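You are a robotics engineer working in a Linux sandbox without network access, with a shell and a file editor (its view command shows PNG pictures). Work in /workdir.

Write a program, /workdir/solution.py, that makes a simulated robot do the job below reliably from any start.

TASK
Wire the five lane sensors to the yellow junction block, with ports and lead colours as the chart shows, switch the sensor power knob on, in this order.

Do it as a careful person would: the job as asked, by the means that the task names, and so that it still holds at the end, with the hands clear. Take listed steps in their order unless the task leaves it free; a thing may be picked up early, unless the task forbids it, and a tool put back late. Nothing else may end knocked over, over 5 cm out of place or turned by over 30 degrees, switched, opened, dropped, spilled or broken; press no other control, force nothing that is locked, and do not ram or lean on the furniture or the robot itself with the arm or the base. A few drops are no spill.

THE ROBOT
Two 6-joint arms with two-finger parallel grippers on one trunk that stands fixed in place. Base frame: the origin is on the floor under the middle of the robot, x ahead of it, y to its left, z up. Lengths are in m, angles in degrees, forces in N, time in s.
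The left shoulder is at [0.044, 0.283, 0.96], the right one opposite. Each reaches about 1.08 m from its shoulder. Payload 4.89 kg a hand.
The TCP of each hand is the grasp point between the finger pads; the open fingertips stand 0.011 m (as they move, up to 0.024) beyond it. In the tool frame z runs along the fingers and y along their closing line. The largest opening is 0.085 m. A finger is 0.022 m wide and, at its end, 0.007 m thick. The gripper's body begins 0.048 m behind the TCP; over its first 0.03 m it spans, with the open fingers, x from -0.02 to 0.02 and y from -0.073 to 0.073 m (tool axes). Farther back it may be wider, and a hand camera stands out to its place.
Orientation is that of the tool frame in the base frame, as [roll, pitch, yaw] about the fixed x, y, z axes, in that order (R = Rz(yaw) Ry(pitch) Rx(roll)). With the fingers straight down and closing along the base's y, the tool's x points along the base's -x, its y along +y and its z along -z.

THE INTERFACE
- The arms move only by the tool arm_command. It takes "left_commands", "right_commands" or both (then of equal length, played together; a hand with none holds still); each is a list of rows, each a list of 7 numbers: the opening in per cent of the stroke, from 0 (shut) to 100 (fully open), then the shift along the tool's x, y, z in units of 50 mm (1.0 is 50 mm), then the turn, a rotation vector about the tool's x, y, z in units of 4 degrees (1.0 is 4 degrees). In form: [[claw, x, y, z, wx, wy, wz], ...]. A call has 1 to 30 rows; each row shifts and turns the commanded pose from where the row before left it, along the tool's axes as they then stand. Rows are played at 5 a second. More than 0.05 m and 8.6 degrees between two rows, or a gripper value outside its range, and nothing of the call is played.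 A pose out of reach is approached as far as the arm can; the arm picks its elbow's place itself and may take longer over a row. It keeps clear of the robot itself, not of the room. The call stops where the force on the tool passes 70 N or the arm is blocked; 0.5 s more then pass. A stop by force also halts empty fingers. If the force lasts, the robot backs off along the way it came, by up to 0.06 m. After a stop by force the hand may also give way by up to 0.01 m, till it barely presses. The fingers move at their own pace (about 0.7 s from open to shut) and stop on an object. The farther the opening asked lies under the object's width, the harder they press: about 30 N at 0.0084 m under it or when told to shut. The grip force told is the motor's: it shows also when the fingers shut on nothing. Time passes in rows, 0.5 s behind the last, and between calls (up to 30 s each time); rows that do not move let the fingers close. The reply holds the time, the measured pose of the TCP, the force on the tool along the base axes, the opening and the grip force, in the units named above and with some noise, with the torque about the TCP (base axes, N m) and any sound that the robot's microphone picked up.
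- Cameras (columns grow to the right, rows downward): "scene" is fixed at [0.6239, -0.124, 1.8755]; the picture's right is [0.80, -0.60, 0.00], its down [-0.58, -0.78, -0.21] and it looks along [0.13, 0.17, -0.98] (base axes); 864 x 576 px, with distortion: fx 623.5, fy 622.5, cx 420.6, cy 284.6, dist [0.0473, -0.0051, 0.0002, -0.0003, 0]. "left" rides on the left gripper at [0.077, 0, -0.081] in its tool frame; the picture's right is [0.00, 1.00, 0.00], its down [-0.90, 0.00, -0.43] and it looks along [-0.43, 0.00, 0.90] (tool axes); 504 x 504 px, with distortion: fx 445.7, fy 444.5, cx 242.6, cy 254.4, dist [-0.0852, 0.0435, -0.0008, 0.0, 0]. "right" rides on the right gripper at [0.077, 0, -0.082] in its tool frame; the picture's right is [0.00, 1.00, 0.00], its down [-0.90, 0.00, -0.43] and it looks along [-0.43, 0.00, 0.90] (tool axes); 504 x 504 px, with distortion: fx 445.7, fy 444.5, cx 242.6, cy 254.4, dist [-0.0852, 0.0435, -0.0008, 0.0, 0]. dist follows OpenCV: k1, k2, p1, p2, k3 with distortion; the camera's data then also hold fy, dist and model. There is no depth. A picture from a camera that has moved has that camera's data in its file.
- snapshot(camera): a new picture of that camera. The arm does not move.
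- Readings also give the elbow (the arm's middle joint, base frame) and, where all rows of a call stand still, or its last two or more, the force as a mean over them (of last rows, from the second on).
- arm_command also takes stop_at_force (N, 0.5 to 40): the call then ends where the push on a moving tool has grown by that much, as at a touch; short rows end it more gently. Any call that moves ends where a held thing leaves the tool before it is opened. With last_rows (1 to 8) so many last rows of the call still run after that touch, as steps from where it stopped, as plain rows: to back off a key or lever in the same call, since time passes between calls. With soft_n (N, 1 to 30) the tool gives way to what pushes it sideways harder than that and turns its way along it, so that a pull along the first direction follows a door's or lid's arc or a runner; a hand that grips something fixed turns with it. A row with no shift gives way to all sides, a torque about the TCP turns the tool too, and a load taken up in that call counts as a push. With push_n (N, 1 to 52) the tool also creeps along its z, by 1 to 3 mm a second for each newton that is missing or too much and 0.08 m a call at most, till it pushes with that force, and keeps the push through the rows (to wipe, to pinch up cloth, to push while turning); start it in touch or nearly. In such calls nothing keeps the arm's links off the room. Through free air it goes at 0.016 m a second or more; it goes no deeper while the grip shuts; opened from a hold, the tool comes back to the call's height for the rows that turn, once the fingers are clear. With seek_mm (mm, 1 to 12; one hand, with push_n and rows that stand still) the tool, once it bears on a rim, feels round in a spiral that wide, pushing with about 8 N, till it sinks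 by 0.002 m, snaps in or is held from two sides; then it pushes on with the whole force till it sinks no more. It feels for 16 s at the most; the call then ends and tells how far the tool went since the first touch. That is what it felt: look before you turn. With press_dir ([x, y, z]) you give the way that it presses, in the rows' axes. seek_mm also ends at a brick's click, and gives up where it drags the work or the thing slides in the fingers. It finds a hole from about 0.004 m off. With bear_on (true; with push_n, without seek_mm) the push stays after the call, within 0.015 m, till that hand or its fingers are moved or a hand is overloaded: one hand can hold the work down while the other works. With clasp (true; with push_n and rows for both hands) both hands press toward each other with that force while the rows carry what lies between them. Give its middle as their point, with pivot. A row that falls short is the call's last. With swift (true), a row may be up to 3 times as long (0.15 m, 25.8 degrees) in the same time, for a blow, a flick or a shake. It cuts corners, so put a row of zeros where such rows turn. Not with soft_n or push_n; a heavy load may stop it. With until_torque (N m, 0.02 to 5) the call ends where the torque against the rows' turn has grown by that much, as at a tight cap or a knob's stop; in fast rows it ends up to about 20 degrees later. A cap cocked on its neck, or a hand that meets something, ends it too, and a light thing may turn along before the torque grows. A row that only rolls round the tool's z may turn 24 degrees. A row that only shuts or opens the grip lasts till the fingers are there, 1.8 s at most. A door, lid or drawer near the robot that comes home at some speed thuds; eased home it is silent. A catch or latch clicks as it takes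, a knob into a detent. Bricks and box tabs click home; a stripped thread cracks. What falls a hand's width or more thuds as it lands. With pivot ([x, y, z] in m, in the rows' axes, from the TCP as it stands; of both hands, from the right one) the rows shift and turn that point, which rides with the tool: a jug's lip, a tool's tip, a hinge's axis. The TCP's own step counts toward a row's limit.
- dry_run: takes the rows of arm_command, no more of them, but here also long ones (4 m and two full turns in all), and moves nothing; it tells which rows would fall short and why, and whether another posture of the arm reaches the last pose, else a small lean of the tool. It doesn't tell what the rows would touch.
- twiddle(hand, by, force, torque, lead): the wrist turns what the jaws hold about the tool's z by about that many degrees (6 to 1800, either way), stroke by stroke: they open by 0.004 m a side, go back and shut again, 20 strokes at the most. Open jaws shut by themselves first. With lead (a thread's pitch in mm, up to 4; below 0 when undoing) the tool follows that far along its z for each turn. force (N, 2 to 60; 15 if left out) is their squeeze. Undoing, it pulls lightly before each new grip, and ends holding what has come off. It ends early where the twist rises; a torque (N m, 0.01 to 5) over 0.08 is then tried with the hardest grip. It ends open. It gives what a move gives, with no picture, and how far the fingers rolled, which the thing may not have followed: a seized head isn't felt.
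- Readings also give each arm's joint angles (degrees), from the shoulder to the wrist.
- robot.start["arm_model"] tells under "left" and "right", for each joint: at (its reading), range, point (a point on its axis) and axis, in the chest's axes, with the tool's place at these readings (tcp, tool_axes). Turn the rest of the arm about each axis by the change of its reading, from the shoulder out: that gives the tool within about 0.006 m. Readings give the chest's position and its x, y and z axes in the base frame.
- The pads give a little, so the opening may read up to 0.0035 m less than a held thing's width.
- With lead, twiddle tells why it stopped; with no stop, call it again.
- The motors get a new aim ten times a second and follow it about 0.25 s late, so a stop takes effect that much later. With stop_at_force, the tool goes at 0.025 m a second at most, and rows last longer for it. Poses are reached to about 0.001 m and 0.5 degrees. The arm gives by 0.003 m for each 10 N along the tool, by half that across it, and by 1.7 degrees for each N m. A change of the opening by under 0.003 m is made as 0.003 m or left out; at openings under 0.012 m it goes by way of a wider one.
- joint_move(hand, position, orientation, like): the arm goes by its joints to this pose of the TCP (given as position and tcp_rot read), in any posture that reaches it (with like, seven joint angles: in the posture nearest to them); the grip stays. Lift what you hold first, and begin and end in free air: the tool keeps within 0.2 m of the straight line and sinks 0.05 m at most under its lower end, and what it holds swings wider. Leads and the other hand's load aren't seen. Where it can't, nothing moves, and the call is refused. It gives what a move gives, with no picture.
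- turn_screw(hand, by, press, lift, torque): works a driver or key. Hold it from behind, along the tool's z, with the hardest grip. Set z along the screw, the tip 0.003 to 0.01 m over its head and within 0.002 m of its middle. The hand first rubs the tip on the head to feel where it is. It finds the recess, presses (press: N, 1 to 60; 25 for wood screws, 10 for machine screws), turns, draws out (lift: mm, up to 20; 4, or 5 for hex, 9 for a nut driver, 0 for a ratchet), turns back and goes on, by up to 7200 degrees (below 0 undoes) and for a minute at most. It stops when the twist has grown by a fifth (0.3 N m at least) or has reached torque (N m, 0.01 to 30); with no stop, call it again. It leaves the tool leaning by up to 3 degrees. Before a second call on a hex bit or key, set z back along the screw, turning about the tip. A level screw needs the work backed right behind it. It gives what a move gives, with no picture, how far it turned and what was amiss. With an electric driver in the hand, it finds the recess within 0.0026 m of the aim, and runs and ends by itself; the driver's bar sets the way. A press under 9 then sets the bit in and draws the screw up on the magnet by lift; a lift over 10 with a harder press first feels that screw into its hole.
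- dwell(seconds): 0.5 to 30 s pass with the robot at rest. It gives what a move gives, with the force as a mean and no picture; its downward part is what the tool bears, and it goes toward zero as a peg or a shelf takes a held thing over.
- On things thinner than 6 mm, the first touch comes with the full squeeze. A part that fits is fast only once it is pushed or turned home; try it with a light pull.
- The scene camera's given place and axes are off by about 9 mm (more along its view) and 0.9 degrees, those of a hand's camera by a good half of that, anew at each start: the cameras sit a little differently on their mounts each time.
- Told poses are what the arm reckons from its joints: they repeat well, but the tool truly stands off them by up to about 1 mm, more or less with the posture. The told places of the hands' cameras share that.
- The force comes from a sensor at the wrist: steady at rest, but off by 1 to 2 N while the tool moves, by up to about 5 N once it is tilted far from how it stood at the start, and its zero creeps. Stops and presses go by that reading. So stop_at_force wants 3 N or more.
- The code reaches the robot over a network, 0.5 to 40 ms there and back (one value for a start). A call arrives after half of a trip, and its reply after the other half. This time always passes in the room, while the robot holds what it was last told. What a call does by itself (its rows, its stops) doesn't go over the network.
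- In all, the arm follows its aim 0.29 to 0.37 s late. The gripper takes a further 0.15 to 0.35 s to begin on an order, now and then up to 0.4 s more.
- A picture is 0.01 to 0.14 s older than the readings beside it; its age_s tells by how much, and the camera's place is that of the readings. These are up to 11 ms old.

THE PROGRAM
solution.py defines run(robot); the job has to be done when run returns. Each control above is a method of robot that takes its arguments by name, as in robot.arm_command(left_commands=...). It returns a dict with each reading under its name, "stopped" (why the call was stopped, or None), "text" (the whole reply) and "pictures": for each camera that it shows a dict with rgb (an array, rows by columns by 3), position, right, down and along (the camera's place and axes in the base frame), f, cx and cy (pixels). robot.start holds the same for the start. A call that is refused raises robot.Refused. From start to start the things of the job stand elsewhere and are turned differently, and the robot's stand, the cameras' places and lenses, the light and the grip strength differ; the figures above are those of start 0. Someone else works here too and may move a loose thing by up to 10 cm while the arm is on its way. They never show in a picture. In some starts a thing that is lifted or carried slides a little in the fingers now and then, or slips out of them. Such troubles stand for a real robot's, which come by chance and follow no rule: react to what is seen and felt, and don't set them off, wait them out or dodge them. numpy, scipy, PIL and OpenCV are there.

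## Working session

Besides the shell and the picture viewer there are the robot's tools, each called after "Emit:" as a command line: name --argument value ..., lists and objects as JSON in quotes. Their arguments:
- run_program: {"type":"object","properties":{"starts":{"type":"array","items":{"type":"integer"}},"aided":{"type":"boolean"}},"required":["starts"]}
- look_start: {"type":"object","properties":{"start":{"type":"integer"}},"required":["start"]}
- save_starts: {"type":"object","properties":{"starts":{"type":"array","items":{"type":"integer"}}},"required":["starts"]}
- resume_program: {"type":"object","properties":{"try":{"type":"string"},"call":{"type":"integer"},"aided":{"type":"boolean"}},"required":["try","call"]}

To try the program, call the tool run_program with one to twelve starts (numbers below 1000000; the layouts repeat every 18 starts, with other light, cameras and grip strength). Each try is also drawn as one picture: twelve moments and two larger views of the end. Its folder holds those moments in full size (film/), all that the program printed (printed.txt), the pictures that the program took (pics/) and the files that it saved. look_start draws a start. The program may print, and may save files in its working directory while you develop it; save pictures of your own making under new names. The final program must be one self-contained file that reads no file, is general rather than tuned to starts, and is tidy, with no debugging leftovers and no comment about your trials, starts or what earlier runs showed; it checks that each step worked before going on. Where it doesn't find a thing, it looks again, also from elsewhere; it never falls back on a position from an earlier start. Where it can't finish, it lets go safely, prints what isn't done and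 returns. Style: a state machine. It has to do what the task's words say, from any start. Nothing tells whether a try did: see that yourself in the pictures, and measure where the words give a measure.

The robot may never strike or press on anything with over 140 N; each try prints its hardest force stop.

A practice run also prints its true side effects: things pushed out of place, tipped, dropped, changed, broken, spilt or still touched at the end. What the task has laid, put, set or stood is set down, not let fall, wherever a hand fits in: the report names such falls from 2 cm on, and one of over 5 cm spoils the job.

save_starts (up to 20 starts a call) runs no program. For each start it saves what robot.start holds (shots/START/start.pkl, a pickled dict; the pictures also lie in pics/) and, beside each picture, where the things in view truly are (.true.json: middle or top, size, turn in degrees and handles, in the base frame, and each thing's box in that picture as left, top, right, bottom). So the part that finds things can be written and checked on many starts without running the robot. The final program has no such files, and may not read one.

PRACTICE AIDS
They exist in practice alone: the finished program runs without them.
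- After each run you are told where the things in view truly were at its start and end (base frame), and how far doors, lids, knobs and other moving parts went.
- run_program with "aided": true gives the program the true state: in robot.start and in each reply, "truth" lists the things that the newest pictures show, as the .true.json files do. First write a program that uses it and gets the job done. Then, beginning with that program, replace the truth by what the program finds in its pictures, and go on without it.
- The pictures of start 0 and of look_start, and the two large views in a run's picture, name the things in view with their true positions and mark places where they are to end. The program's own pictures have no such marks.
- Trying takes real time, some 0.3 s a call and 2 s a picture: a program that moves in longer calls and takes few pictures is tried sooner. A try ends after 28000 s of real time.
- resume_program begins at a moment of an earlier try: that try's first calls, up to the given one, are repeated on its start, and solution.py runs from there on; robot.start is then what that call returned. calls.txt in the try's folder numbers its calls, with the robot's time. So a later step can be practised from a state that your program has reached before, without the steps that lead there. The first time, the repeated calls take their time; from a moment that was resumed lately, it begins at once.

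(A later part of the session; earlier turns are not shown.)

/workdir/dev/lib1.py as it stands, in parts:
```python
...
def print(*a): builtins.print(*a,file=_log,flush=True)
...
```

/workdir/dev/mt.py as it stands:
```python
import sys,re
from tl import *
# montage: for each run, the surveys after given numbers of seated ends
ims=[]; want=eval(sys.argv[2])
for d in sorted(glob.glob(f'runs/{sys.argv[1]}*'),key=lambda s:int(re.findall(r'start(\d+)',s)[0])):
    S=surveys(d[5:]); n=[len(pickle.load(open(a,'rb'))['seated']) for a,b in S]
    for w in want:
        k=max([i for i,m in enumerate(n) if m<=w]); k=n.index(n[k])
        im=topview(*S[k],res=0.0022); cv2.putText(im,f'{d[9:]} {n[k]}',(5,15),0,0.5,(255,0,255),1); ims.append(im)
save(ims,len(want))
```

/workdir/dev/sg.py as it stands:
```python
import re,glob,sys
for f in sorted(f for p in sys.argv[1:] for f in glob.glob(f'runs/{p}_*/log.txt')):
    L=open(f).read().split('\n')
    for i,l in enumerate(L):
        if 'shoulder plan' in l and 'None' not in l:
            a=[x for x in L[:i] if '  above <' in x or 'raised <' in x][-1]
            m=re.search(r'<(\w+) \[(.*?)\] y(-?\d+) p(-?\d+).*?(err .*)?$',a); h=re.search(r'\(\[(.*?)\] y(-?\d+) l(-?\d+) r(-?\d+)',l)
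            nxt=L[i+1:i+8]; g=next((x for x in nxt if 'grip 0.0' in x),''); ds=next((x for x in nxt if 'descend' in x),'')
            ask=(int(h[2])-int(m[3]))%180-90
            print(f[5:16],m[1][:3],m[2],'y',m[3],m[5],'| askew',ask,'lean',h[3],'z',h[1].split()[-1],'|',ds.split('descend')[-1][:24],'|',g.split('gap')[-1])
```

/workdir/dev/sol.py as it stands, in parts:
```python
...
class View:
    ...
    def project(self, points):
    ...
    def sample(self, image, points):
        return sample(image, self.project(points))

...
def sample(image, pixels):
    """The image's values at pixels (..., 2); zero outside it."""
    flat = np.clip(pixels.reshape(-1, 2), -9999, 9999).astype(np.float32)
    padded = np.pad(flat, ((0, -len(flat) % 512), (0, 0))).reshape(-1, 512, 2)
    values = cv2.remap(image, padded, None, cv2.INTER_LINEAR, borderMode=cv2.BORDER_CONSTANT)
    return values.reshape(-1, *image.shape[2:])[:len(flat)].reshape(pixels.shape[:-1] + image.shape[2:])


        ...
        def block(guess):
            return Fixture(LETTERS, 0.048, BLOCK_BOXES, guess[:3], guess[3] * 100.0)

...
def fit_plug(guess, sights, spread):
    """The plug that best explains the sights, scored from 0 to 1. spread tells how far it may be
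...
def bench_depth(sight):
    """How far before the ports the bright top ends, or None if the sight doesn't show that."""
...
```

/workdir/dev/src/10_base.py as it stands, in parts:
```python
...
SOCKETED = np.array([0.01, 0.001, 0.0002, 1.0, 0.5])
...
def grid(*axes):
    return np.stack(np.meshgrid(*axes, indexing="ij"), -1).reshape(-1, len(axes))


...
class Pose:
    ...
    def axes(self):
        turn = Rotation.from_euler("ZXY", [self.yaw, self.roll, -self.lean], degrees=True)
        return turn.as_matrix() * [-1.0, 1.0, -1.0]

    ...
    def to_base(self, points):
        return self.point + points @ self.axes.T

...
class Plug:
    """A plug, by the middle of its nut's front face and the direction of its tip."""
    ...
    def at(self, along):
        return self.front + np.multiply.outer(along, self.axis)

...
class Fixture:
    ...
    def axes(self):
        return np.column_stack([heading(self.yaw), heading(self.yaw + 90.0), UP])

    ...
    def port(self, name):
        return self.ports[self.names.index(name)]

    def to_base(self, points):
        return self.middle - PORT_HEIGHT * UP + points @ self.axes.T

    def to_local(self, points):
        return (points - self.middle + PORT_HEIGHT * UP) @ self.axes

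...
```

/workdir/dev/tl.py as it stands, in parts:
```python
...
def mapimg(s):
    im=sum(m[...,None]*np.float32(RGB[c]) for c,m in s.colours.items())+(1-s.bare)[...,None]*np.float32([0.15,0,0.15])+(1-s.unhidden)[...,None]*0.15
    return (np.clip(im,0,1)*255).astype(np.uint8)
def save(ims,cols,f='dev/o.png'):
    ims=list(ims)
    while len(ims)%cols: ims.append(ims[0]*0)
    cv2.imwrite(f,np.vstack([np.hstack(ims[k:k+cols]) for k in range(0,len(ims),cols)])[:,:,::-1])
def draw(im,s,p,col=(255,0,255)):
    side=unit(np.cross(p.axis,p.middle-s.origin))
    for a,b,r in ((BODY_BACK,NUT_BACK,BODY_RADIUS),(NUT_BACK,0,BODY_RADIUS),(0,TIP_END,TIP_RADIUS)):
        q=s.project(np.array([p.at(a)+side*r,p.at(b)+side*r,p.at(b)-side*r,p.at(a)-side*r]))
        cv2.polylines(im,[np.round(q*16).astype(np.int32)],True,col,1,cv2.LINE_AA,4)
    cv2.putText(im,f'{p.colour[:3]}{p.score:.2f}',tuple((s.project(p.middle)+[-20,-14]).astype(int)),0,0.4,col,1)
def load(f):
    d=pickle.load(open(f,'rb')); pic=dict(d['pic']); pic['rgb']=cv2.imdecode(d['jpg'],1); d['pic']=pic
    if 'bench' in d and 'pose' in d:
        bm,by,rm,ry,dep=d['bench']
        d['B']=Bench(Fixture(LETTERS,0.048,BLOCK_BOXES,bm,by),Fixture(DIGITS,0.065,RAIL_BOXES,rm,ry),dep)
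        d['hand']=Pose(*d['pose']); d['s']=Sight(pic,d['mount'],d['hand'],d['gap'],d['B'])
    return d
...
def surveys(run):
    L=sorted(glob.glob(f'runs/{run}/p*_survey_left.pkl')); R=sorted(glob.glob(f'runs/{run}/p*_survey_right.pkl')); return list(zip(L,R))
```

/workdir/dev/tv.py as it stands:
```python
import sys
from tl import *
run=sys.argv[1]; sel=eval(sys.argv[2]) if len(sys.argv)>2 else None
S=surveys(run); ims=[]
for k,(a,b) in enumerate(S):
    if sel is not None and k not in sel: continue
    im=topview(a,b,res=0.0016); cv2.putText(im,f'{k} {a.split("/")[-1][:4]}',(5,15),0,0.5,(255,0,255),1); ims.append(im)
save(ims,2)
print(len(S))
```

Emit:
run_program --starts '[23,41,59,24,26,19,13,32]' --aided true

```text
start 23: the program ran to its end; ended at 932 s after 367 calls; force stops 0; side effects: none; picture: runs/013_start23/film.png
truly, at the start (base frame, m): yellow lead middle [0.615, -0.084, 0.745]; yellow plug middle [0.614, 0.258, 0.747], turned -8.0 degrees; yellow plug middle [0.615, -0.426, 0.747], turned 177.0 degrees; red lead middle [0.699, 0.136, 0.743]; red plug middle [0.675, 0.49, 0.747], turned 7.0 degrees; red plug middle [0.724, -0.217, 0.747], turned 7.0 degrees; blue lead middle [0.615, 0.0, 0.743]; blue plug middle [0.648, 0.336, 0.747], turned -6.0 degrees; blue plug middle [0.654, -0.338, 0.747], turned 17.0 degrees; green lead middle [0.802, -0.056, 0.743]; green plug middle [0.742, 0.294, 0.747], turned 180.0 degrees; green plug middle [0.869, -0.403, 0.747], turned -170.0 degrees; grey lead middle [0.822, 0.11, 0.743]; grey plug middle [0.796, 0.452, 0.747], turned 177.0 degrees; grey plug middle [0.862, -0.229, 0.747], turned 178.0 degrees; sensor power knob middle [0.918, -0.125, 0.829], turned to 0.0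 degrees (shut 0.0, open 90.0)
truly, at the end (base frame, m): yellow lead middle [0.691, 0.037, 0.754]; yellow plug middle [0.853, 0.299, 0.779], turned 101.0 degrees; yellow plug middle [0.626, -0.297, 0.748], turned -9.0 degrees; red lead middle [0.702, 0.168, 0.748]; red plug middle [0.675, 0.517, 0.748], turned 0.0 degrees; red plug middle [0.853, -0.101, 0.78], turned 33.0 degrees; blue lead middle [0.647, -0.023, 0.749]; blue plug middle [0.853, 0.17, 0.78], turned -72.0 degrees; blue plug middle [0.654, -0.332, 0.748], turned 177.0 degrees; green lead middle [0.69, -0.002, 0.753]; green plug middle [0.853, 0.105, 0.78], turned 84.0 degrees; green plug middle [0.853, -0.053, 0.78], turned -8.0 degrees; grey lead middle [0.786, 0.16, 0.757]; grey plug middle [0.853, 0.236, 0.78], turned 93.0 degrees; grey plug middle [0.853, -0.005, 0.78], turned 92.0 degrees; sensor power knob middle [0.918, -0.125, 0.829], turned to 0.0 degrees (shut 0.0, open 90.0)
truly, parts that move: sensor power knob turns from 0 (shut) to 90 (open) degrees: 0 at the start, 0 to 0 on the way, 0 at the end
Stopped: the grey lead at sensor 3 doesn't go home.
Not done: the red lead at sensor 1.
Not done: the yellow lead at junction port E.
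Not done: the grey lead at sensor 3.
Not done: the blue lead at junction port F.
Not done: the power is not on.

start 41: the program ran to its end; ended at 666 s after 314 calls; force stops 0; side effects: none; picture: runs/013_start41/film.png
truly, at the start (base frame, m): yellow lead middle [0.615, -0.084, 0.745]; yellow plug middle [0.614, 0.258, 0.747], turned -8.0 degrees; yellow plug middle [0.615, -0.426, 0.747], turned 177.0 degrees; red lead middle [0.699, 0.136, 0.743]; red plug middle [0.675, 0.49, 0.747], turned 7.0 degrees; red plug middle [0.724, -0.217, 0.747], turned 7.0 degrees; blue lead middle [0.615, 0.0, 0.743]; blue plug middle [0.648, 0.336, 0.747], turned -6.0 degrees; blue plug middle [0.654, -0.338, 0.747], turned 17.0 degrees; green lead middle [0.802, -0.056, 0.743]; green plug middle [0.742, 0.294, 0.747], turned 180.0 degrees; green plug middle [0.869, -0.403, 0.747], turned -170.0 degrees; grey lead middle [0.822, 0.11, 0.743]; grey plug middle [0.796, 0.452, 0.747], turned 177.0 degrees; grey plug middle [0.862, -0.229, 0.747], turned 178.0 degrees; sensor power knob middle [0.918, -0.125, 0.829], turned to 0.0 degrees (shut 0.0, open 90.0)
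truly, at the end (base frame, m): yellow lead middle [0.727, 0.055, 0.762]; yellow plug middle [0.853, 0.3, 0.78], turned -91.0 degrees; yellow plug middle [0.853, -0.197, 0.78], turned -92.0 degrees; red lead middle [0.716, 0.137, 0.752]; red plug middle [0.853, 0.365, 0.78], turned -90.0 degrees; red plug middle [0.853, -0.101, 0.78], turned -140.0 degrees; blue lead middle [0.707, -0.033, 0.756]; blue plug middle [0.853, 0.17, 0.78], turned -81.0 degrees; blue plug middle [0.853, -0.245, 0.78], turned 21.0 degrees; green lead middle [0.688, 0.007, 0.753]; green plug middle [0.853, 0.105, 0.78], turned 76.0 degrees; green plug middle [0.853, -0.053, 0.78], turned -97.0 degrees; grey lead middle [0.776, 0.082, 0.753]; grey plug middle [0.853, 0.235, 0.78], turned 64.0 degrees; grey plug middle [0.853, -0.005, 0.78], turned 91.0 degrees; sensor power knob middle [0.918, -0.125, 0.829], turned to 90.0 degrees (shut 0.0, open 90.0)
truly, parts that move: sensor power knob turns from 0 (shut) to 90 (open) degrees: 0 at the start, 0 to 90 on the way, 90 at the end
All five sensors are wired and the power is on.

start 59: the program ran to its end; ended at 828 s after 370 calls; force stops 0; side effects: none; picture: runs/013_start59/film.png
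truly, at the start (base frame, m): yellow lead middle [0.615, -0.084, 0.745]; yellow plug middle [0.614, 0.258, 0.747], turned -8.0 degrees; yellow plug middle [0.615, -0.426, 0.747], turned 177.0 degrees; red lead middle [0.699, 0.136, 0.743]; red plug middle [0.675, 0.49, 0.747], turned 7.0 degrees; red plug middle [0.724, -0.217, 0.747], turned 7.0 degrees; blue lead middle [0.615, 0.0, 0.743]; blue plug middle [0.648, 0.336, 0.747], turned -6.0 degrees; blue plug middle [0.654, -0.338, 0.747], turned 17.0 degrees; green lead middle [0.802, -0.056, 0.743]; green plug middle [0.742, 0.294, 0.747], turned 180.0 degrees; green plug middle [0.869, -0.403, 0.747], turned -170.0 degrees; grey lead middle [0.822, 0.11, 0.743]; grey plug middle [0.796, 0.452, 0.747], turned 177.0 degrees; grey plug middle [0.862, -0.229, 0.747], turned 178.0 degrees; sensor power knob middle [0.918, -0.125, 0.829], turned to 0.0 degrees (shut 0.0, open 90.0)
truly, at the end (base frame, m): yellow lead middle [0.726, 0.054, 0.76]; yellow plug middle [0.853, 0.3, 0.78], turned -91.0 degrees; yellow plug middle [0.853, -0.197, 0.78], turned -89.0 degrees; red lead middle [0.71, 0.122, 0.753]; red plug middle [0.853, 0.365, 0.78], turned -88.0 degrees; red plug middle [0.853, -0.101, 0.78], turned -143.0 degrees; blue lead middle [0.71, -0.043, 0.754]; blue plug middle [0.853, 0.17, 0.78], turned 51.0 degrees; blue plug middle [0.853, -0.245, 0.78], turned 95.0 degrees; green lead middle [0.686, 0.035, 0.753]; green plug middle [0.853, 0.105, 0.78], turned 67.0 degrees; green plug middle [0.853, -0.053, 0.78], turned -97.0 degrees; grey lead middle [0.794, 0.167, 0.757]; grey plug middle [0.853, 0.235, 0.781], turned 107.0 degrees; grey plug middle [0.853, -0.005, 0.78], turned 91.0 degrees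; sensor power knob middle [0.918, -0.125, 0.829], turned to 90.0 degrees (shut 0.0, open 90.0)
truly, parts that move: sensor power knob turns from 0 (shut) to 90 (open) degrees: 0 at the start, 0 to 90 on the way, 90 at the end
All five sensors are wired and the power is on.

start 24: the program ran to its end; ended at 645 s after 322 calls; force stops 0; side effects: none; picture: runs/013_start24/film.png
truly, at the start (base frame, m): yellow lead middle [0.731, 0.003, 0.743]; yellow plug middle [0.763, 0.342, 0.747], turned -13.0 degrees; yellow plug middle [0.733, -0.34, 0.747], turned 10.0 degrees; red lead middle [0.616, 0.003, 0.743]; red plug middle [0.605, 0.357, 0.747], turned 5.0 degrees; red plug middle [0.628, -0.352, 0.747], turned 4.0 degrees; blue lead middle [0.706, 0.112, 0.743]; blue plug middle [0.714, 0.454, 0.747], turned 7.0 degrees; blue plug middle [0.701, -0.231, 0.747], turned 4.0 degrees; green lead middle [0.829, 0.129, 0.743]; green plug middle [0.838, 0.484, 0.747], turned 171.0 degrees; green plug middle [0.823, -0.225, 0.747], turned 167.0 degrees; grey lead middle [0.784, 0.152, 0.743]; grey plug middle [0.782, 0.494, 0.747], turned 176.0 degrees; grey plug middle [0.787, -0.191, 0.747], turned 177.0 degrees; sensor power knob middle [0.918, -0.075, 0.829], turned to 0.0 degrees (shut 0.0, open 90.0)
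truly, at the end (base frame, m): yellow lead middle [0.731, 0.095, 0.754]; yellow plug middle [0.853, 0.35, 0.78], turned -79.0 degrees; yellow plug middle [0.853, -0.147, 0.78], turned 92.0 degrees; red lead middle [0.708, 0.175, 0.757]; red plug middle [0.853, 0.415, 0.779], turned -84.0 degrees; red plug middle [0.853, -0.051, 0.78], turned 90.0 degrees; blue lead middle [0.707, 0.011, 0.753]; blue plug middle [0.853, 0.22, 0.779], turned -37.0 degrees; blue plug middle [0.853, -0.195, 0.78], turned 90.0 degrees; green lead middle [0.7, 0.152, 0.754]; green plug middle [0.853, 0.155, 0.78], turned 75.0 degrees; green plug middle [0.853, -0.003, 0.78], turned 88.0 degrees; grey lead middle [0.765, 0.125, 0.757]; grey plug middle [0.853, 0.285, 0.78], turned 88.0 degrees; grey plug middle [0.853, 0.045, 0.78], turned -90.0 degrees; sensor power knob middle [0.918, -0.075, 0.829], turned to 90.0 degrees (shut 0.0, open 90.0)
truly, parts that move: sensor power knob turns from 0 (shut) to 90 (open) degrees: 0 at the start, 0 to 90 on the way, 90 at the end
All five sensors are wired and the power is on.

start 26: the program ran to its end; ended at 842 s after 376 calls; force stops 0; side effects: none; picture: runs/013_start26/film.png
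truly, at the start (base frame, m): yellow lead middle [0.611, 0.015, 0.743]; yellow plug middle [0.625, 0.357, 0.747], turned 3.0 degrees; yellow plug middle [0.597, -0.328, 0.747], turned 2.0 degrees; red lead middle [0.72, -0.079, 0.744]; red plug middle [0.669, 0.261, 0.747], turned -8.0 degrees; red plug middle [0.774, -0.421, 0.748], turned 148.0 degrees; blue lead middle [0.804, 0.095, 0.743]; blue plug middle [0.801, 0.429, 0.748], turned 30.0 degrees; blue plug middle [0.816, -0.243, 0.748], turned 97.0 degrees; green lead middle [0.715, -0.014, 0.743]; green plug middle [0.748, 0.338, 0.747], turned 166.0 degrees; green plug middle [0.681, -0.367, 0.747], turned 120.0 degrees; grey lead middle [0.791, -0.012, 0.744]; grey plug middle [0.815, 0.329, 0.748], turned 173.0 degrees; grey plug middle [0.788, -0.355, 0.748], turned 8.0 degrees; sensor power knob middle [0.918, -0.175, 0.829], turned to 0.0 degrees (shut 0.0, open 90.0)
truly, at the end (base frame, m): yellow lead middle [0.641, -0.115, 0.692]; yellow plug middle [0.539, -0.087, 0.44], turned -39.0 degrees; yellow plug middle [0.853, -0.247, 0.78], turned -109.0 degrees; red lead middle [0.733, 0.079, 0.756]; red plug middle [0.853, 0.315, 0.78], turned -89.0 degrees; red plug middle [0.853, -0.151, 0.78], turned -99.0 degrees; blue lead middle [0.746, -0.028, 0.758]; blue plug middle [0.853, 0.12, 0.78], turned -64.0 degrees; blue plug middle [0.853, -0.294, 0.78], turned -93.0 degrees; green lead middle [0.698, 0.037, 0.754]; green plug middle [0.853, 0.055, 0.78], turned 76.0 degrees; green plug middle [0.853, -0.103, 0.78], turned 96.0 degrees; grey lead middle [0.72, 0.078, 0.757]; grey plug middle [0.853, 0.185, 0.78], turned -58.0 degrees; grey plug middle [0.853, -0.055, 0.78], turned -93.0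 degrees; sensor power knob middle [0.918, -0.175, 0.829], turned to 0.0 degrees (shut 0.0, open 90.0)
truly, parts that move: sensor power knob turns from 0 (shut) to 90 (open) degrees: 0 at the start, 0 to 0 on the way, 0 at the end
Stopped: the yellow lead at sensor 2 didn't succeed.
Not done: the yellow lead at sensor 2.
Not done: the power is not on.

start 19: the program ran to its end; ended at 780 s after 359 calls; force stops 0; side effects: none; picture: runs/013_start19/film.png
truly, at the start (base frame, m): yellow lead middle [0.678, 0.239, 0.744]; yellow plug middle [0.711, 0.578, 0.747], turned -2.0 degrees; yellow plug middle [0.629, -0.098, 0.747], turned 174.0 degrees; red lead middle [0.664, 0.03, 0.745]; red plug middle [0.653, 0.36, 0.747], turned -16.0 degrees; red plug middle [0.731, -0.306, 0.747], turned 177.0 degrees; blue lead middle [0.67, 0.112, 0.746]; blue plug middle [0.687, 0.445, 0.747], turned 19.0 degrees; blue plug middle [0.631, -0.227, 0.747], turned 176.0 degrees; green lead middle [0.738, 0.049, 0.743]; green plug middle [0.807, 0.395, 0.747], turned 160.0 degrees; green plug middle [0.68, -0.296, 0.747], turned 178.0 degrees; grey lead middle [0.845, 0.222, 0.743]; grey plug middle [0.862, 0.56, 0.747], turned -14.0 degrees; grey plug middle [0.843, -0.119, 0.747], turned 177.0 degrees; sensor power knob middle [0.918, -0.025, 0.829], turned to 0.0 degrees (shut 0.0, open 90.0)
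truly, at the end (base frame, m): yellow lead middle [0.731, 0.139, 0.76]; yellow plug middle [0.853, 0.4, 0.78], turned -89.0 degrees; yellow plug middle [0.853, -0.097, 0.78], turned 93.0 degrees; red lead middle [0.711, 0.22, 0.756]; red plug middle [0.853, 0.465, 0.78], turned -90.0 degrees; red plug middle [0.853, -0.001, 0.78], turned 115.0 degrees; blue lead middle [0.707, 0.058, 0.756]; blue plug middle [0.852, 0.27, 0.78], turned -89.0 degrees; blue plug middle [0.853, -0.145, 0.78], turned -88.0 degrees; green lead middle [0.694, 0.118, 0.753]; green plug middle [0.853, 0.205, 0.78], turned -83.0 degrees; green plug middle [0.853, 0.047, 0.78], turned 100.0 degrees; grey lead middle [0.698, 0.178, 0.752]; grey plug middle [0.852, 0.335, 0.78], turned -89.0 degrees; grey plug middle [0.853, 0.095, 0.78], turned -99.0 degrees; sensor power knob middle [0.918, -0.025, 0.829], turned to 90.0 degrees (shut 0.0, open 90.0)
truly, parts that move: sensor power knob turns from 0 (shut) to 90 (open) degrees: 0 at the start, 0 to 90 on the way, 90 at the end
All five sensors are wired and the power is on.

start 13: the program ran to its end; ended at 629 s after 299 calls; force stops 0; side effects: none; picture: runs/013_start13/film.png
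truly, at the start (base frame, m): yellow lead middle [0.617, 0.122, 0.743]; yellow plug middle [0.623, 0.465, 0.747], turned 4.0 degrees; yellow plug middle [0.611, -0.22, 0.747], turned 3.0 degrees; red lead middle [0.674, 0.06, 0.743]; red plug middle [0.669, 0.415, 0.747], turned 5.0 degrees; red plug middle [0.681, -0.294, 0.747], turned 4.0 degrees; blue lead middle [0.736, 0.24, 0.743]; blue plug middle [0.798, 0.575, 0.747], turned 173.0 degrees; blue plug middle [0.693, -0.099, 0.747], turned -10.0 degrees; green lead middle [0.794, 0.191, 0.744]; green plug middle [0.745, 0.536, 0.747], turned 176.0 degrees; green plug middle [0.842, -0.157, 0.747], turned 8.0 degrees; grey lead middle [0.796, 0.145, 0.746]; grey plug middle [0.822, 0.487, 0.747], turned 179.0 degrees; grey plug middle [0.781, -0.198, 0.747], turned -3.0 degrees; sensor power knob middle [0.918, -0.025, 0.829], turned to 0.0 degrees (shut 0.0, open 90.0)
truly, at the end (base frame, m): yellow lead middle [0.727, 0.142, 0.758]; yellow plug middle [0.853, 0.4, 0.78], turned -86.0 degrees; yellow plug middle [0.853, -0.097, 0.78], turned -91.0 degrees; red lead middle [0.721, 0.206, 0.753]; red plug middle [0.852, 0.465, 0.78], turned 58.0 degrees; red plug middle [0.853, -0.001, 0.779], turned 103.0 degrees; blue lead middle [0.719, 0.098, 0.755]; blue plug middle [0.853, 0.27, 0.78], turned -86.0 degrees; blue plug middle [0.853, -0.145, 0.78], turned 93.0 degrees; green lead middle [0.728, 0.101, 0.755]; green plug middle [0.853, 0.205, 0.78], turned -89.0 degrees; green plug middle [0.853, 0.047, 0.779], turned -97.0 degrees; grey lead middle [0.729, 0.146, 0.757]; grey plug middle [0.853, 0.335, 0.78], turned -92.0 degrees; grey plug middle [0.853, 0.095, 0.78], turned -85.0 degrees; sensor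 power knob middle [0.918, -0.025, 0.829], turned to 90.0 degrees (shut 0.0, open 90.0)
truly, parts that move: sensor power knob turns from 0 (shut) to 90 (open) degrees: 0 at the start, 0 to 90 on the way, 90 at the end
All five sensors are wired and the power is on.

start 32: the program ran to its end; ended at 758 s after 354 calls; force stops 0; side effects: none; picture: runs/013_start32/film.png
truly, at the start (base frame, m): yellow lead middle [0.614, 0.046, 0.743]; yellow plug middle [0.604, 0.388, 0.747], turned 7.0 degrees; yellow plug middle [0.623, -0.296, 0.747], turned 6.0 degrees; red lead middle [0.786, 0.252, 0.743]; red plug middle [0.756, 0.605, 0.748], turned 168.0 degrees; red plug middle [0.841, -0.097, 0.748], turned 13.0 degrees; blue lead middle [0.661, 0.16, 0.743]; blue plug middle [0.679, 0.502, 0.747], turned 9.0 degrees; blue plug middle [0.645, -0.182, 0.747], turned 0.0 degrees; green lead middle [0.763, 0.038, 0.743]; green plug middle [0.845, 0.371, 0.748], turned -37.0 degrees; green plug middle [0.736, -0.314, 0.748], turned 119.0 degrees; grey lead middle [0.816, 0.151, 0.743]; grey plug middle [0.811, 0.493, 0.748], turned 163.0 degrees; grey plug middle [0.814, -0.192, 0.747], turned 178.0 degrees; sensor power knob middle [0.918, -0.025, 0.829], turned to 0.0 degrees (shut 0.0, open 90.0)
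truly, at the end (base frame, m): yellow lead middle [0.728, 0.155, 0.76]; yellow plug middle [0.853, 0.4, 0.78], turned -79.0 degrees; yellow plug middle [0.853, -0.097, 0.78], turned -90.0 degrees; red lead middle [0.717, 0.222, 0.752]; red plug middle [0.853, 0.465, 0.78], turned -83.0 degrees; red plug middle [0.853, -0.001, 0.78], turned -79.0 degrees; blue lead middle [0.716, 0.095, 0.755]; blue plug middle [0.853, 0.27, 0.78], turned -82.0 degrees; blue plug middle [0.853, -0.145, 0.78], turned 62.0 degrees; green lead middle [0.72, 0.097, 0.753]; green plug middle [0.853, 0.205, 0.78], turned 79.0 degrees; green plug middle [0.853, 0.047, 0.78], turned 100.0 degrees; grey lead middle [0.72, 0.156, 0.756]; grey plug middle [0.853, 0.335, 0.78], turned 75.0 degrees; grey plug middle [0.853, 0.095, 0.78], turned -109.0 degrees; sensor power knob middle [0.918, -0.025, 0.829], turned to 90.0 degrees (shut 0.0, open 90.0)
truly, parts that move: sensor power knob turns from 0 (shut) to 90 (open) degrees: 0 at the start, 0 to 90 on the way, 90 at the end
All five sensors are wired and the power is on.
```

```bash
cd /workdir; python dev/seq.py 013; sed -i "s/'grip 0.0' in x/'grip 0.0' in x and ' gap' in x/" dev/sg.py; python dev/sg.py 013 | cut -c1-150; python dev/mt.py 013 '[3,5,7]'
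```

```text
013_start13 629 END cpu 25 |  B:.DRAW(g32.0) 5:pci A:pci B:pci 4:pci 3:pci C:pcis 2:pci 1:pci E:pci F:pci VERIFY K K
013_start19 780 END cpu 59 |  A:.DRAW(g32.0) ?3 A:pci 5:pcis B:pci C:pci 3:pci E: 4:p!g!d E:.DRAW(g32.0) F:pci E:pci 4:.DRAW(g32.0) 4:pci 2:pci 1:pci VERIFY K K
013_start23 932 END cpu 31 |  A:.DRAW(g32.1) 5:pcis A:pci B:pci 4:pci C:pci 2:pci 3:pci.RESEATrsr.RESEATrsr.RESEATrsr.RESEATrsr.RESEATrsr.RESEATrsr.RESEATrsr.RESEATrsr.RESEATrsr.RESEATrsr.RESEATrsr.RESEAT GIVEUP
013_start24 645 END cpu 28 |  5:pci A:pci B:pc!g B:pci E:pci 3:pc!g 3:pci F:pcis 4:pci C:pci 2:pci 1:pci VERIFY K K
013_start26 842 END cpu 76 |  5:pci 4:pci 3:pci C:.DRAW(g31.9) A:pci B:pci F:.DRAW(g31.9) E:pci F:pci C:pci 2:.DRAW(g31.9) 1:.DRAW(g31.9)!g 2:.DRAW(g31.9) 1:.DRAW(g31.9) 2: 2: 2: 2: 2: 2: 2: 1:pci 2: 2: 2: GIVEUP
013_start32 758 END cpu 35 |  5:.DRAW(g32.0) C:.DRAW(g32.0)!g 5:pci A:pc!g B:pci C:.DRAW(g32.0)!g A:pcis 3:pci 2:pci E:.DRAW(g32.0) 4:pci 1:pci C:pci E:pci F:pci VERIFY K K
013_start41 666 END cpu 35 |  A:.DRAW!g(g31.9) 5:pci A:pci B:p!gci 4:pci C:pci 2:pc!g 3:pci 2:pci 1:pci F:pci E:pci VERIFY K K
013_start59 828 END cpu 34 |  A:.DRAW(g31.8) 5:pci A:pci B:pci 4:pci C:pci 2:pci 3:pci.RESEATrsr.RESEATrsr.RESEATrsr.RESEATrsr 1:p!gci F:pci E:pci VERIFY K K
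013_start13 gre  841.2 -156.3  747.4 y -83 err [-0.8  0.7  0.4] | askew 0 lean 0 z 748.9 |  True [-0.2  0.3  0.1] [ |  0.032 f 26.8 [-0.8, 1.1, 2.0]
013_start19 gre  842.5 -118.9  747.2 y -90 err [-0.5  0.1  0.2] | askew 0 lean 0 z 748.7 |  True [-0.4  0.5  0.3] [ |  0.032 f 19.1 [-1.2, 0.0, 3.5]
013_start19 yel 608.1 -94.6 747.2 y -91 err [ 1.1  2.4 -0.8] | askew 0 lean 42 z 746.3 |  True [-0.   0.5  0.2] [ |  0.032 f 19.4 [-0.4, 0.5, 2.5]
013_start19 blu 670.5 379.6 747.3 y 92 err [-0.5 -0.4 -0.7] | askew 0 lean 0 z 748.8 |  True [-0.4  0.6  0.8] [ |  0.032 f 19.3 [-1.3, 0.1, 5.7]
013_start23 gre  862.2 -228.5  747.3 y -88 err [0.2 0.5 0.3] | askew 0 lean 18 z 747.8 |  True [0.5 0.2 0.4] [0.4 |  0.0321 f 25.4 [0.6, 0.2, 3.4]
013_start26 red  773.3 -420.3  747.6 y -93 err [1.3 0.7 0.6] | askew 0 lean 12 z 748.4 |  True [ 0.  -0.3  0.4] [ |  0.0319 f 16.3 [-1.2, -0.1, 4.4]
013_start26 blu  841.6 -332.   747.6 y -86 err [ 0.6  1.  -0.4] | askew 0 lean 0 z 749.1 |  True [ 0.1 -0.1  0.5] [ |  0.0319 f 15.0 [0.3, 0.0, 3.1]
013_start26 yel 611.5 301.3 747.6 y 69 err [ 0.5 -0.7  0.6] | askew 0 lean 6 z 748.8 |  True [-0.1 -0.3  0.5] [ |  0.0319 f 17.8 [-1.2, 0.2, 2.5]
013_start26 red 631.5 311.2 747.6 y 68 err [-1.5 -0.8  0.6] | askew 0 lean 12 z 748.5 |  True [0.  0.6 0.5] [0.7 |  0.0319 f 15.5 [1.4, 1.5, 4.5]
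013_start26 yel 610.6 300.9 747.6 y 68 err [-0.4 -1.1  0.6] | askew 0 lean 6 z 748.8 |  True [0.1 0.1 0.1] [-0. |  0.0319 f 15.9 [-1.5, 0.7, 4.8]
013_start26 red 629.4 308.7 747.6 y 69 err [-1.6 -0.3  0.6] | askew 0 lean 12 z 748.5 |  True [ 0.5 -0.3  0.2] [ |  0.0319 f 14.6 [-0.2, 1.0, 2.9]
013_start32 gre 842.8 370.4 747.5 y 61 err [-2.2 -0.6 -0.5] | askew 0 lean 18 z 748. |  True [-0.1  0.7  0. ] [ |  0.032 f 20.6 [0.8, -1.1, 2.6]
013_start32 red 841.7 -97.1 747.6 y -77 err [ 0.7 -0.1 -0.4] | askew 0 lean 0 z 749.1 |  True [-0.  -0.9  0.2] [ |  0.032 f 20.3 [-0.8, -0.9, 4.1]
013_start32 red 843.1 -70.6 747.6 y -79 err [ 0.1  0.4 -0.4] | askew 0 lean 6 z 749. |  True [0.7 0.2 0.4] [-0. |  0.032 f 20.6 [-1.3, -0.6, 5.1]
013_start32 yel  628.3 -192.4  747.6 y -92 err [ 0.3  0.6 -0.4] | askew 0 lean 6 z 748.7 |  True [ 0.5 -0.   0.3] [ |  0.032 f 20.3 [0.8, 0.1, 2.9]
013_start41 gre  861.6 -228.4  746.6 y -90 err [-0.4  0.6 -0.4] | askew 0 lean 12 z 747.4 |  True [-0.2 -0.3  1.5] [ |  0.0319 f 20.7 [-0.5, 0.6, 4.2]
013_start59 gre  860.5 -229.4  747.3 y -87 err [-1.5 -0.4  0.3] | askew 0 lean 18 z 747.8 |  True [-0.4 -0.4 -0.1] [ |  0.0318 f 32.8 [1.1, -0.6, 1.2]
```

View /workdir/dev/o.png

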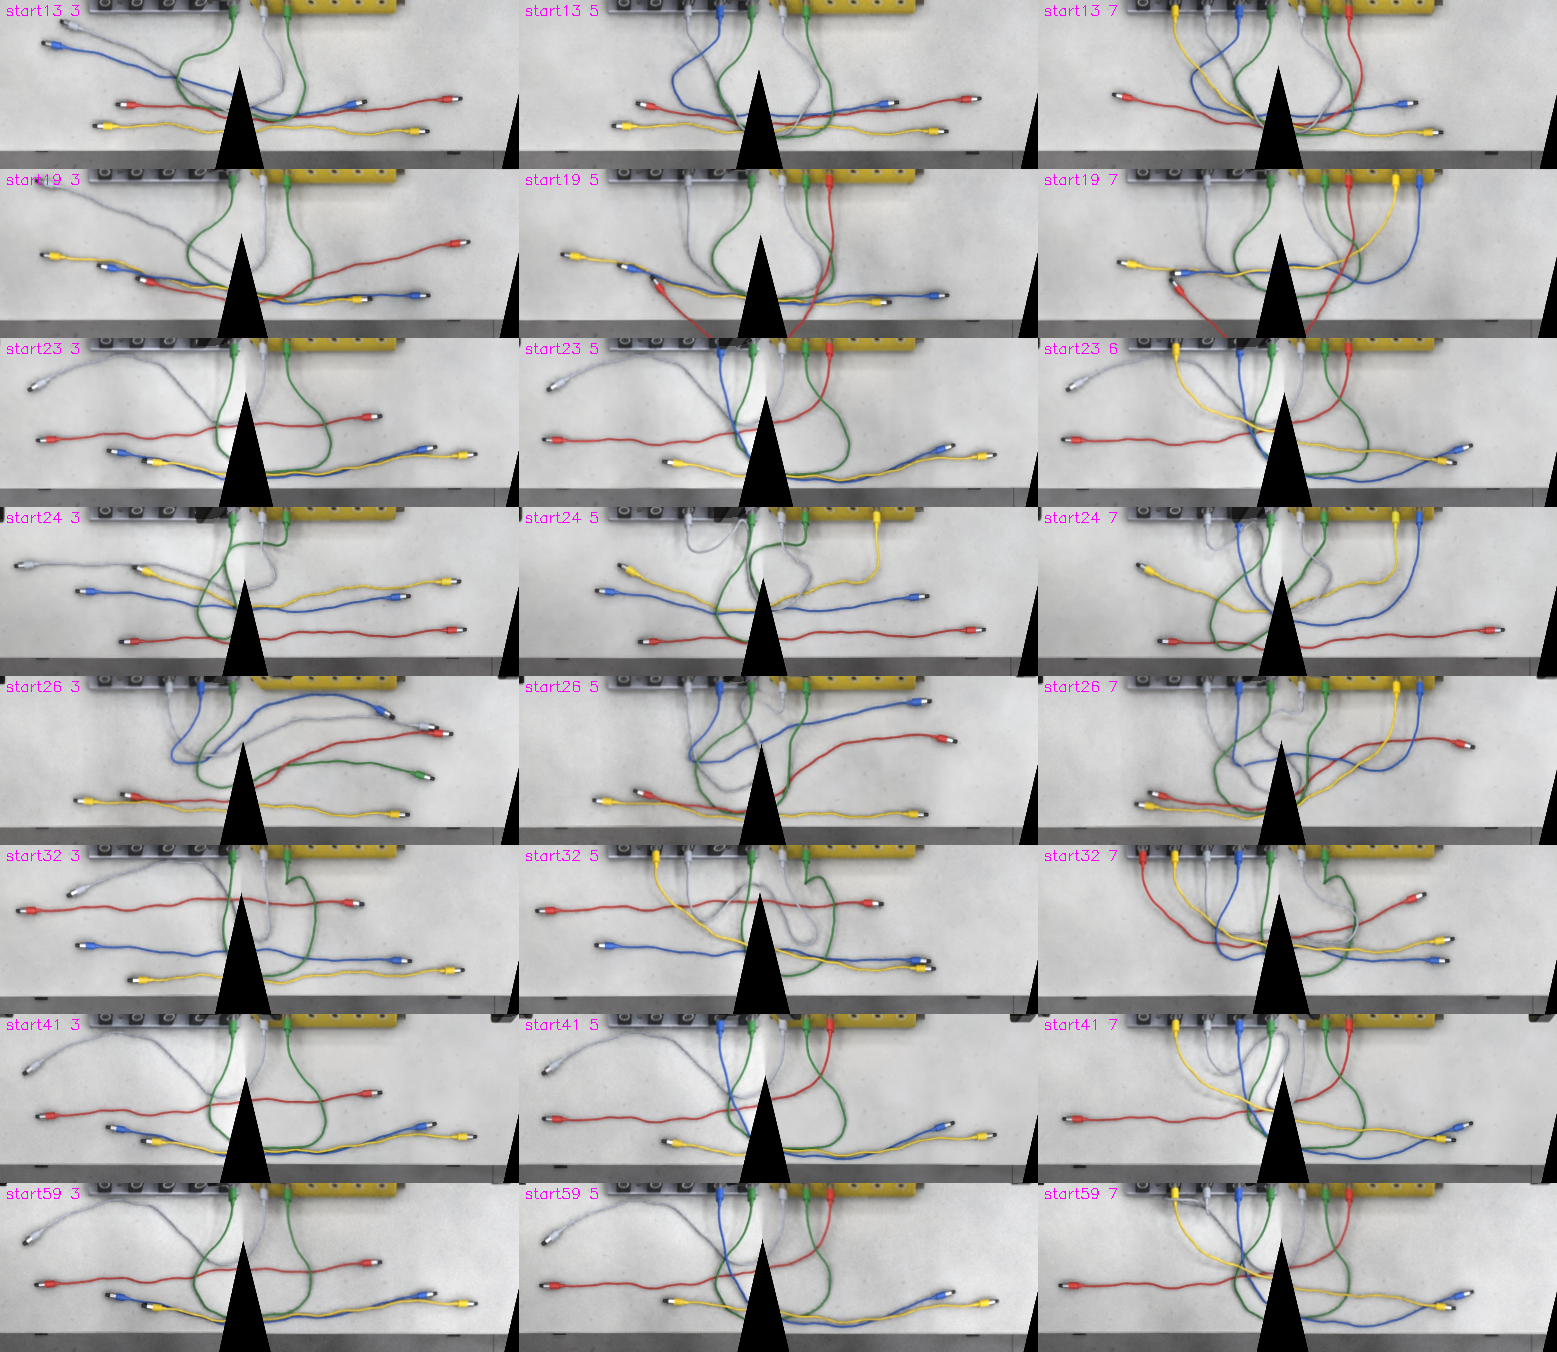

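```bash
cd /workdir && grep -v " pic " runs/013_start26/log.txt | awk '/EXAMINE yellow 2/{f=1} f' | grep -v "CHOOSE\|SURVEY\|option" | cut -c1-170 | head -48; grep " out " runs/013_start23/log.txt | tr '\n' ';'; grep " out " runs/013_start59/log.txt | tr '\n' ';'; python dev/tv.py 013_start26 'range(10,16)'
```

```text
536 == EXAMINE yellow 2 h0 call 237
542   above <yellow [611.5 301.3 747.6] y69 p0 s0.92> err [ 0.5 -0.7  0.6]
542   pinch plan 2 inf None 
542 == DRAW_CLEAR yellow 2 h1 call 239
542   shoulder plan 2.1 ([609.1 303.6 748.8] y-21 l6 r0)
551   descend True [-0.1 -0.3  0.5] [-0.5, 0.6, 0.7]
554     grip 0.0265 gap 0.0319 f 17.8 [-1.2, 0.2, 2.5]
554   clearing ([609.  303.3 750.5] y-21 l6 r0) -> None
561   loose depth 0.172 ['1:red [629 307] y68 s0.86', '2:yel [609 296] y67 s0.87']  []
561 == EXAMINE red 1 h0 call 248
568   above <red [631.5 311.2 747.6] y68 p0 s0.86> err [-1.5 -0.8  0.6]
568   pinch plan 1 inf None 
568 == DRAW_CLEAR red 1 h1 call 250
568   shoulder plan 4.7 ([635.  311.1 748.5] y158 l12 r-0)
577   descend True [0.  0.6 0.5] [0.7, 0.9, 1.7]
579     grip 0.0265 gap 0.0319 f 15.5 [1.4, 1.5, 4.5]
579   clearing ([635.3 311.5 750.2] y158 l12 r-0) -> ([755.3 311.5 750.2] y158 l12 r-0)
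580     ! left   ([634.4 311.3 764.3] y158 l12 r-0) F [-0.3, 1.4, -0.3] gap 0.0252 None stopped in row 4 (left hand): the held thing left the tool; the commanded pose is 
580     go failed left ([634.4 311.3 764.3] y158 l12 r-0) -> ([755.3 311.5 752.2] y158 l12 r-0) {'step': 0.005, 'guard': 5.0}
591   loose depth 0.172 ['1:red [627 304] y70 s0.86', '2:yel [609 296] y67 s0.87']  []
591 == EXAMINE yellow 2 h1 call 260
597   above <yellow [610.6 300.9 747.6] y68 p0 s0.91> err [-0.4 -1.1  0.6]
597   pinch plan 2 inf None 
597 == DRAW_CLEAR yellow 2 h2 call 262
597   shoulder plan 3.1 ([608.1 303.2 748.8] y-22 l6 r0)
606   descend True [0.1 0.1 0.1] [-0.2, 0.8, 0.2]
608     grip 0.0265 gap 0.0319 f 15.9 [-1.5, 0.7, 4.8]
608   clearing ([607.9 302.7 750.1] y-22 l6 r0) -> None
616   loose depth 0.172 ['1:red [627 304] y69 s0.86', '2:yel [609 295] y66 s0.87']  []
616 == EXAMINE red 1 h1 call 271
622   above <red [629.4 308.7 747.6] y69 p0 s0.88> err [-1.6 -0.3  0.6]
622   pinch plan 1 inf None 
622 == DRAW_CLEAR red 1 h2 call 273
622   shoulder plan 5.7 ([632.9 308.7 748.5] y159 l12 r-0)
631   descend True [ 0.5 -0.3  0.2] [0.6, 1.9, 1.9]
634     grip 0.0265 gap 0.0319 f 14.6 [-0.2, 1.0, 2.9]
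634   clearing ([632.9 308.5 750.4] y159 l12 r-0) -> None
645   loose depth 0.172 ['1:red [625 305] y67 s0.85', '2:yel [ 841 -236] y-22 s0.51']  []
645 == EXAMINE yellow 2 h2 call 282
654   above None 
660   loose depth 0.172 ['1:red [625 305] y67 s0.85', '2:yel [ 841 -237] y-19 s0.52']  []
660 == EXAMINE yellow 2 h3 call 289
669   above None 
674   loose depth 0.172 ['1:red [625 305] y67 s0.84', '2:yel [ 840 -238] y-16 s0.52']  []
674 == EXAMINE yellow 2 h4 call 296
683   above None 
689   loose depth 0.172 ['1:red [625 305] y67 s0.85', '2:yel [ 841 -235] y-25 s0.52']  []
689 == EXAMINE yellow 2 h5 call 303
122   out green 5 -1.3;176   out grey A -2.2;240   out green B -1.8;290   out blue 4 -0.9;338   out red C -0.7;386   out yellow 2 -1.2;442   out grey 3 6.3;487   out grey 3 7.1;532   out grey 3 7.3;567   out grey 3 7.6;612   out grey 3 7.6;658   out grey 3 7.7;704   out grey 3 7.6;747   out grey 3 8.0;792   out grey 3 7.5;838   out grey 3 7.5;882   out grey 3 7.2;926   out grey 3 7.4;120   out green 5 -1.5;173   out grey A -0.8;236   out green B -0.4;287   out blue 4 -1.1;333   out red C -0.5;380   out yellow 2 -1.1;435   out grey 3 2.9;479   out grey 3 3.7;524   out grey 3 2.5;568   out grey 3 3.7;614   out grey 3 0.4;663   out red 1 -1.3;718   out blue F -0.9;768   out yellow E -1.9;775   out red 1 -1.0;777   out yellow 2 -1.1;779   out grey 3 2.2;781   out blue 4 -0.8;783   out green 5 -1.4;790   out grey A -1.0;792   out green B -0.4;795   out red C -0.7;797   out yellow E -1.9;799   out blue F -0.6;26
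```

View /workdir/dev/o.png

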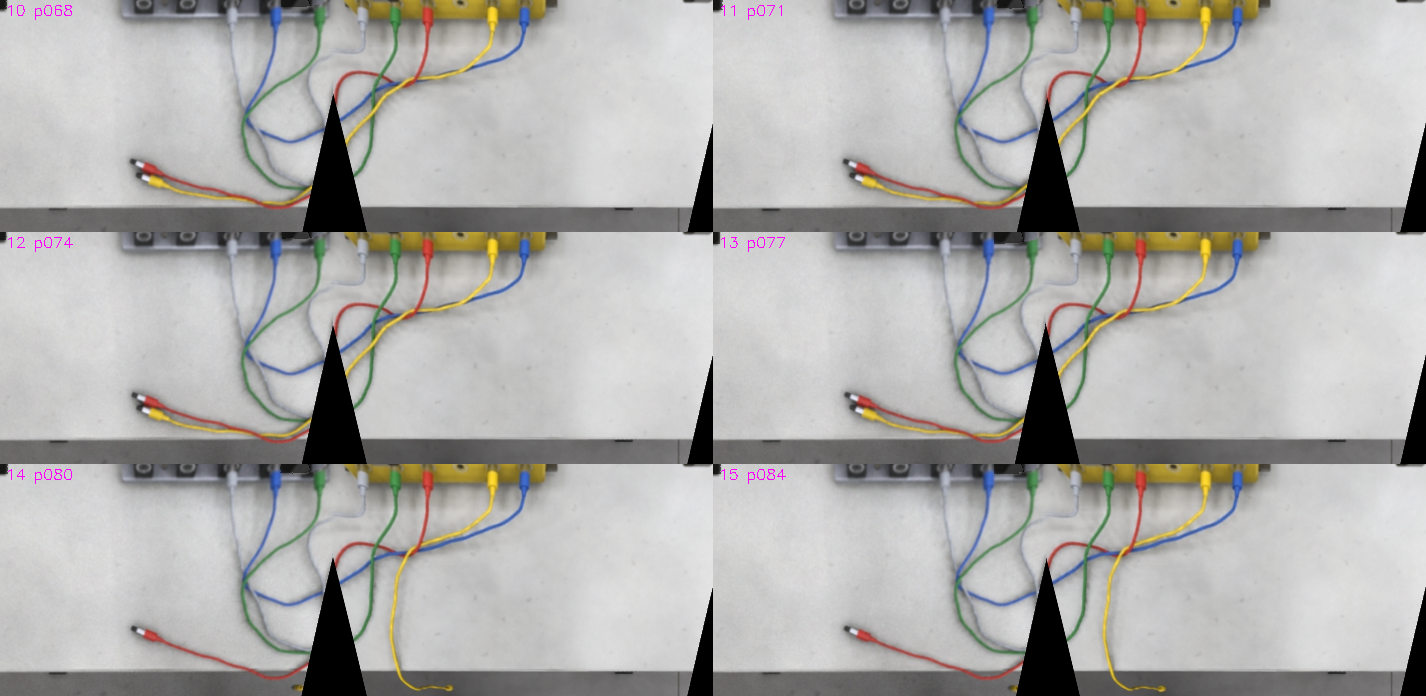

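```bash
cd /workdir && cat > dev/t9.py <<'E'
from tl import *
ims=[]
for run in ('013_start23','013_start59'):
  L=open(f'runs/{run}/log.txt').read().split('\n'); i=[k for k,l in enumerate(L) if 'out grey 3' in l][0]
  g=f'runs/{run}/'+L[i-1].split()[-1]+'.pkl'
  d=load(g); s=d['s']; fx=d['B'].rail; pl=Plug('grey',fx.port('3'),fx.axes[:,0])
  p=fit_plug(replace(pl,front=pl.at(-0.002)),[s],SOCKETED)
  c=s.project(pl.middle); a=s.rgb.copy(); b=mapimg(s); draw(b,s,p)
  for im in (a,b): ims.append(cv2.resize(cv2.getRectSubPix(im,(160,160),(float(c[0]),float(c[1]))),None,fx=2.4,fy=2.4,interpolation=cv2.INTER_CUBIC))
save(ims,4)
for f in surveys('013_start26')[0]:
    s=load(f)['s']; bench=s.bench
    depths = np.arange(0.12, 0.4, 0.004)
    across = bench.block.to_local(s.origin)[1] + np.linspace(-0.12, 0.12, 25)
    print(bench_depth(s),(np.median(s.sample(s.level, bench.block.to_base(grid(-depths, across, [0.0]))).reshape(-1, 25), axis=1)*10).round().astype(int))
E
python dev/t9.py; grep -h "loose depth" runs/01[123]*/log.txt | awk '{print $4}' | sort | uniq -c | tr '\n' ' '; grep -h " out " runs/01[123]*/log.txt | awk '{print $3, $NF}' | python -c "
import sys,numpy as np,collections
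D=collections.defaultdict(list)
for l in sys.stdin:
    c,v=l.split(); D[c].append(np.nan if v=='None' else float(v))
for c,v in D.items(): v=np.array(v); print(c,len(v),np.isnan(v).sum(),np.nanpercentile(v,[0,5,50,95,100]), (v>1.5).sum())"
```

```text
0.29600000000000015 [10  9  8  9  9 10 10 10 10 10 10 10 10 10 10 10 10 10 10 10 10 10 10  9
 10 10 10  9  9  9  8  8  8  9  9  9 10 10 10 10 10 10 10 10 10  8  5  5
  5  5  5  5  5  5  5  5  5  5  5  5  5  3  0  0  0  0  0  0  0  0]
0.17200000000000004 [10 10 10 10 10 10 10 10 10 10 10 10  9  9  8  6  8  9  9  9  9  9 10 10
 10 10 10 10 10 10 10 10 10 10  9  9  9  9  8  8  9  9  9  9  9  7  5  5
  5  5  5  5  5  5  5  5  5  5  5  5  5  5  0  0  0  0  0  0  0  0]
     46 0.172      28 0.180      10 0.194      11 0.208      13 0.216     119 0.292     136 0.294 green 98 0 [-2.  -1.7 -1.1  0.1  0.3] 0
grey 116 0 [-3.2 -2.7 -1.9  7.5  8. ] 20
red 101 5 [-1.9   -1.8   -1.     0.425  0.7  ] 0
yellow 98 0 [-2.5   -2.3   -1.5    0.115  0.6  ] 0
blue 99 0 [-1.6 -1.5 -1.1  0.2  0.7] 0
```

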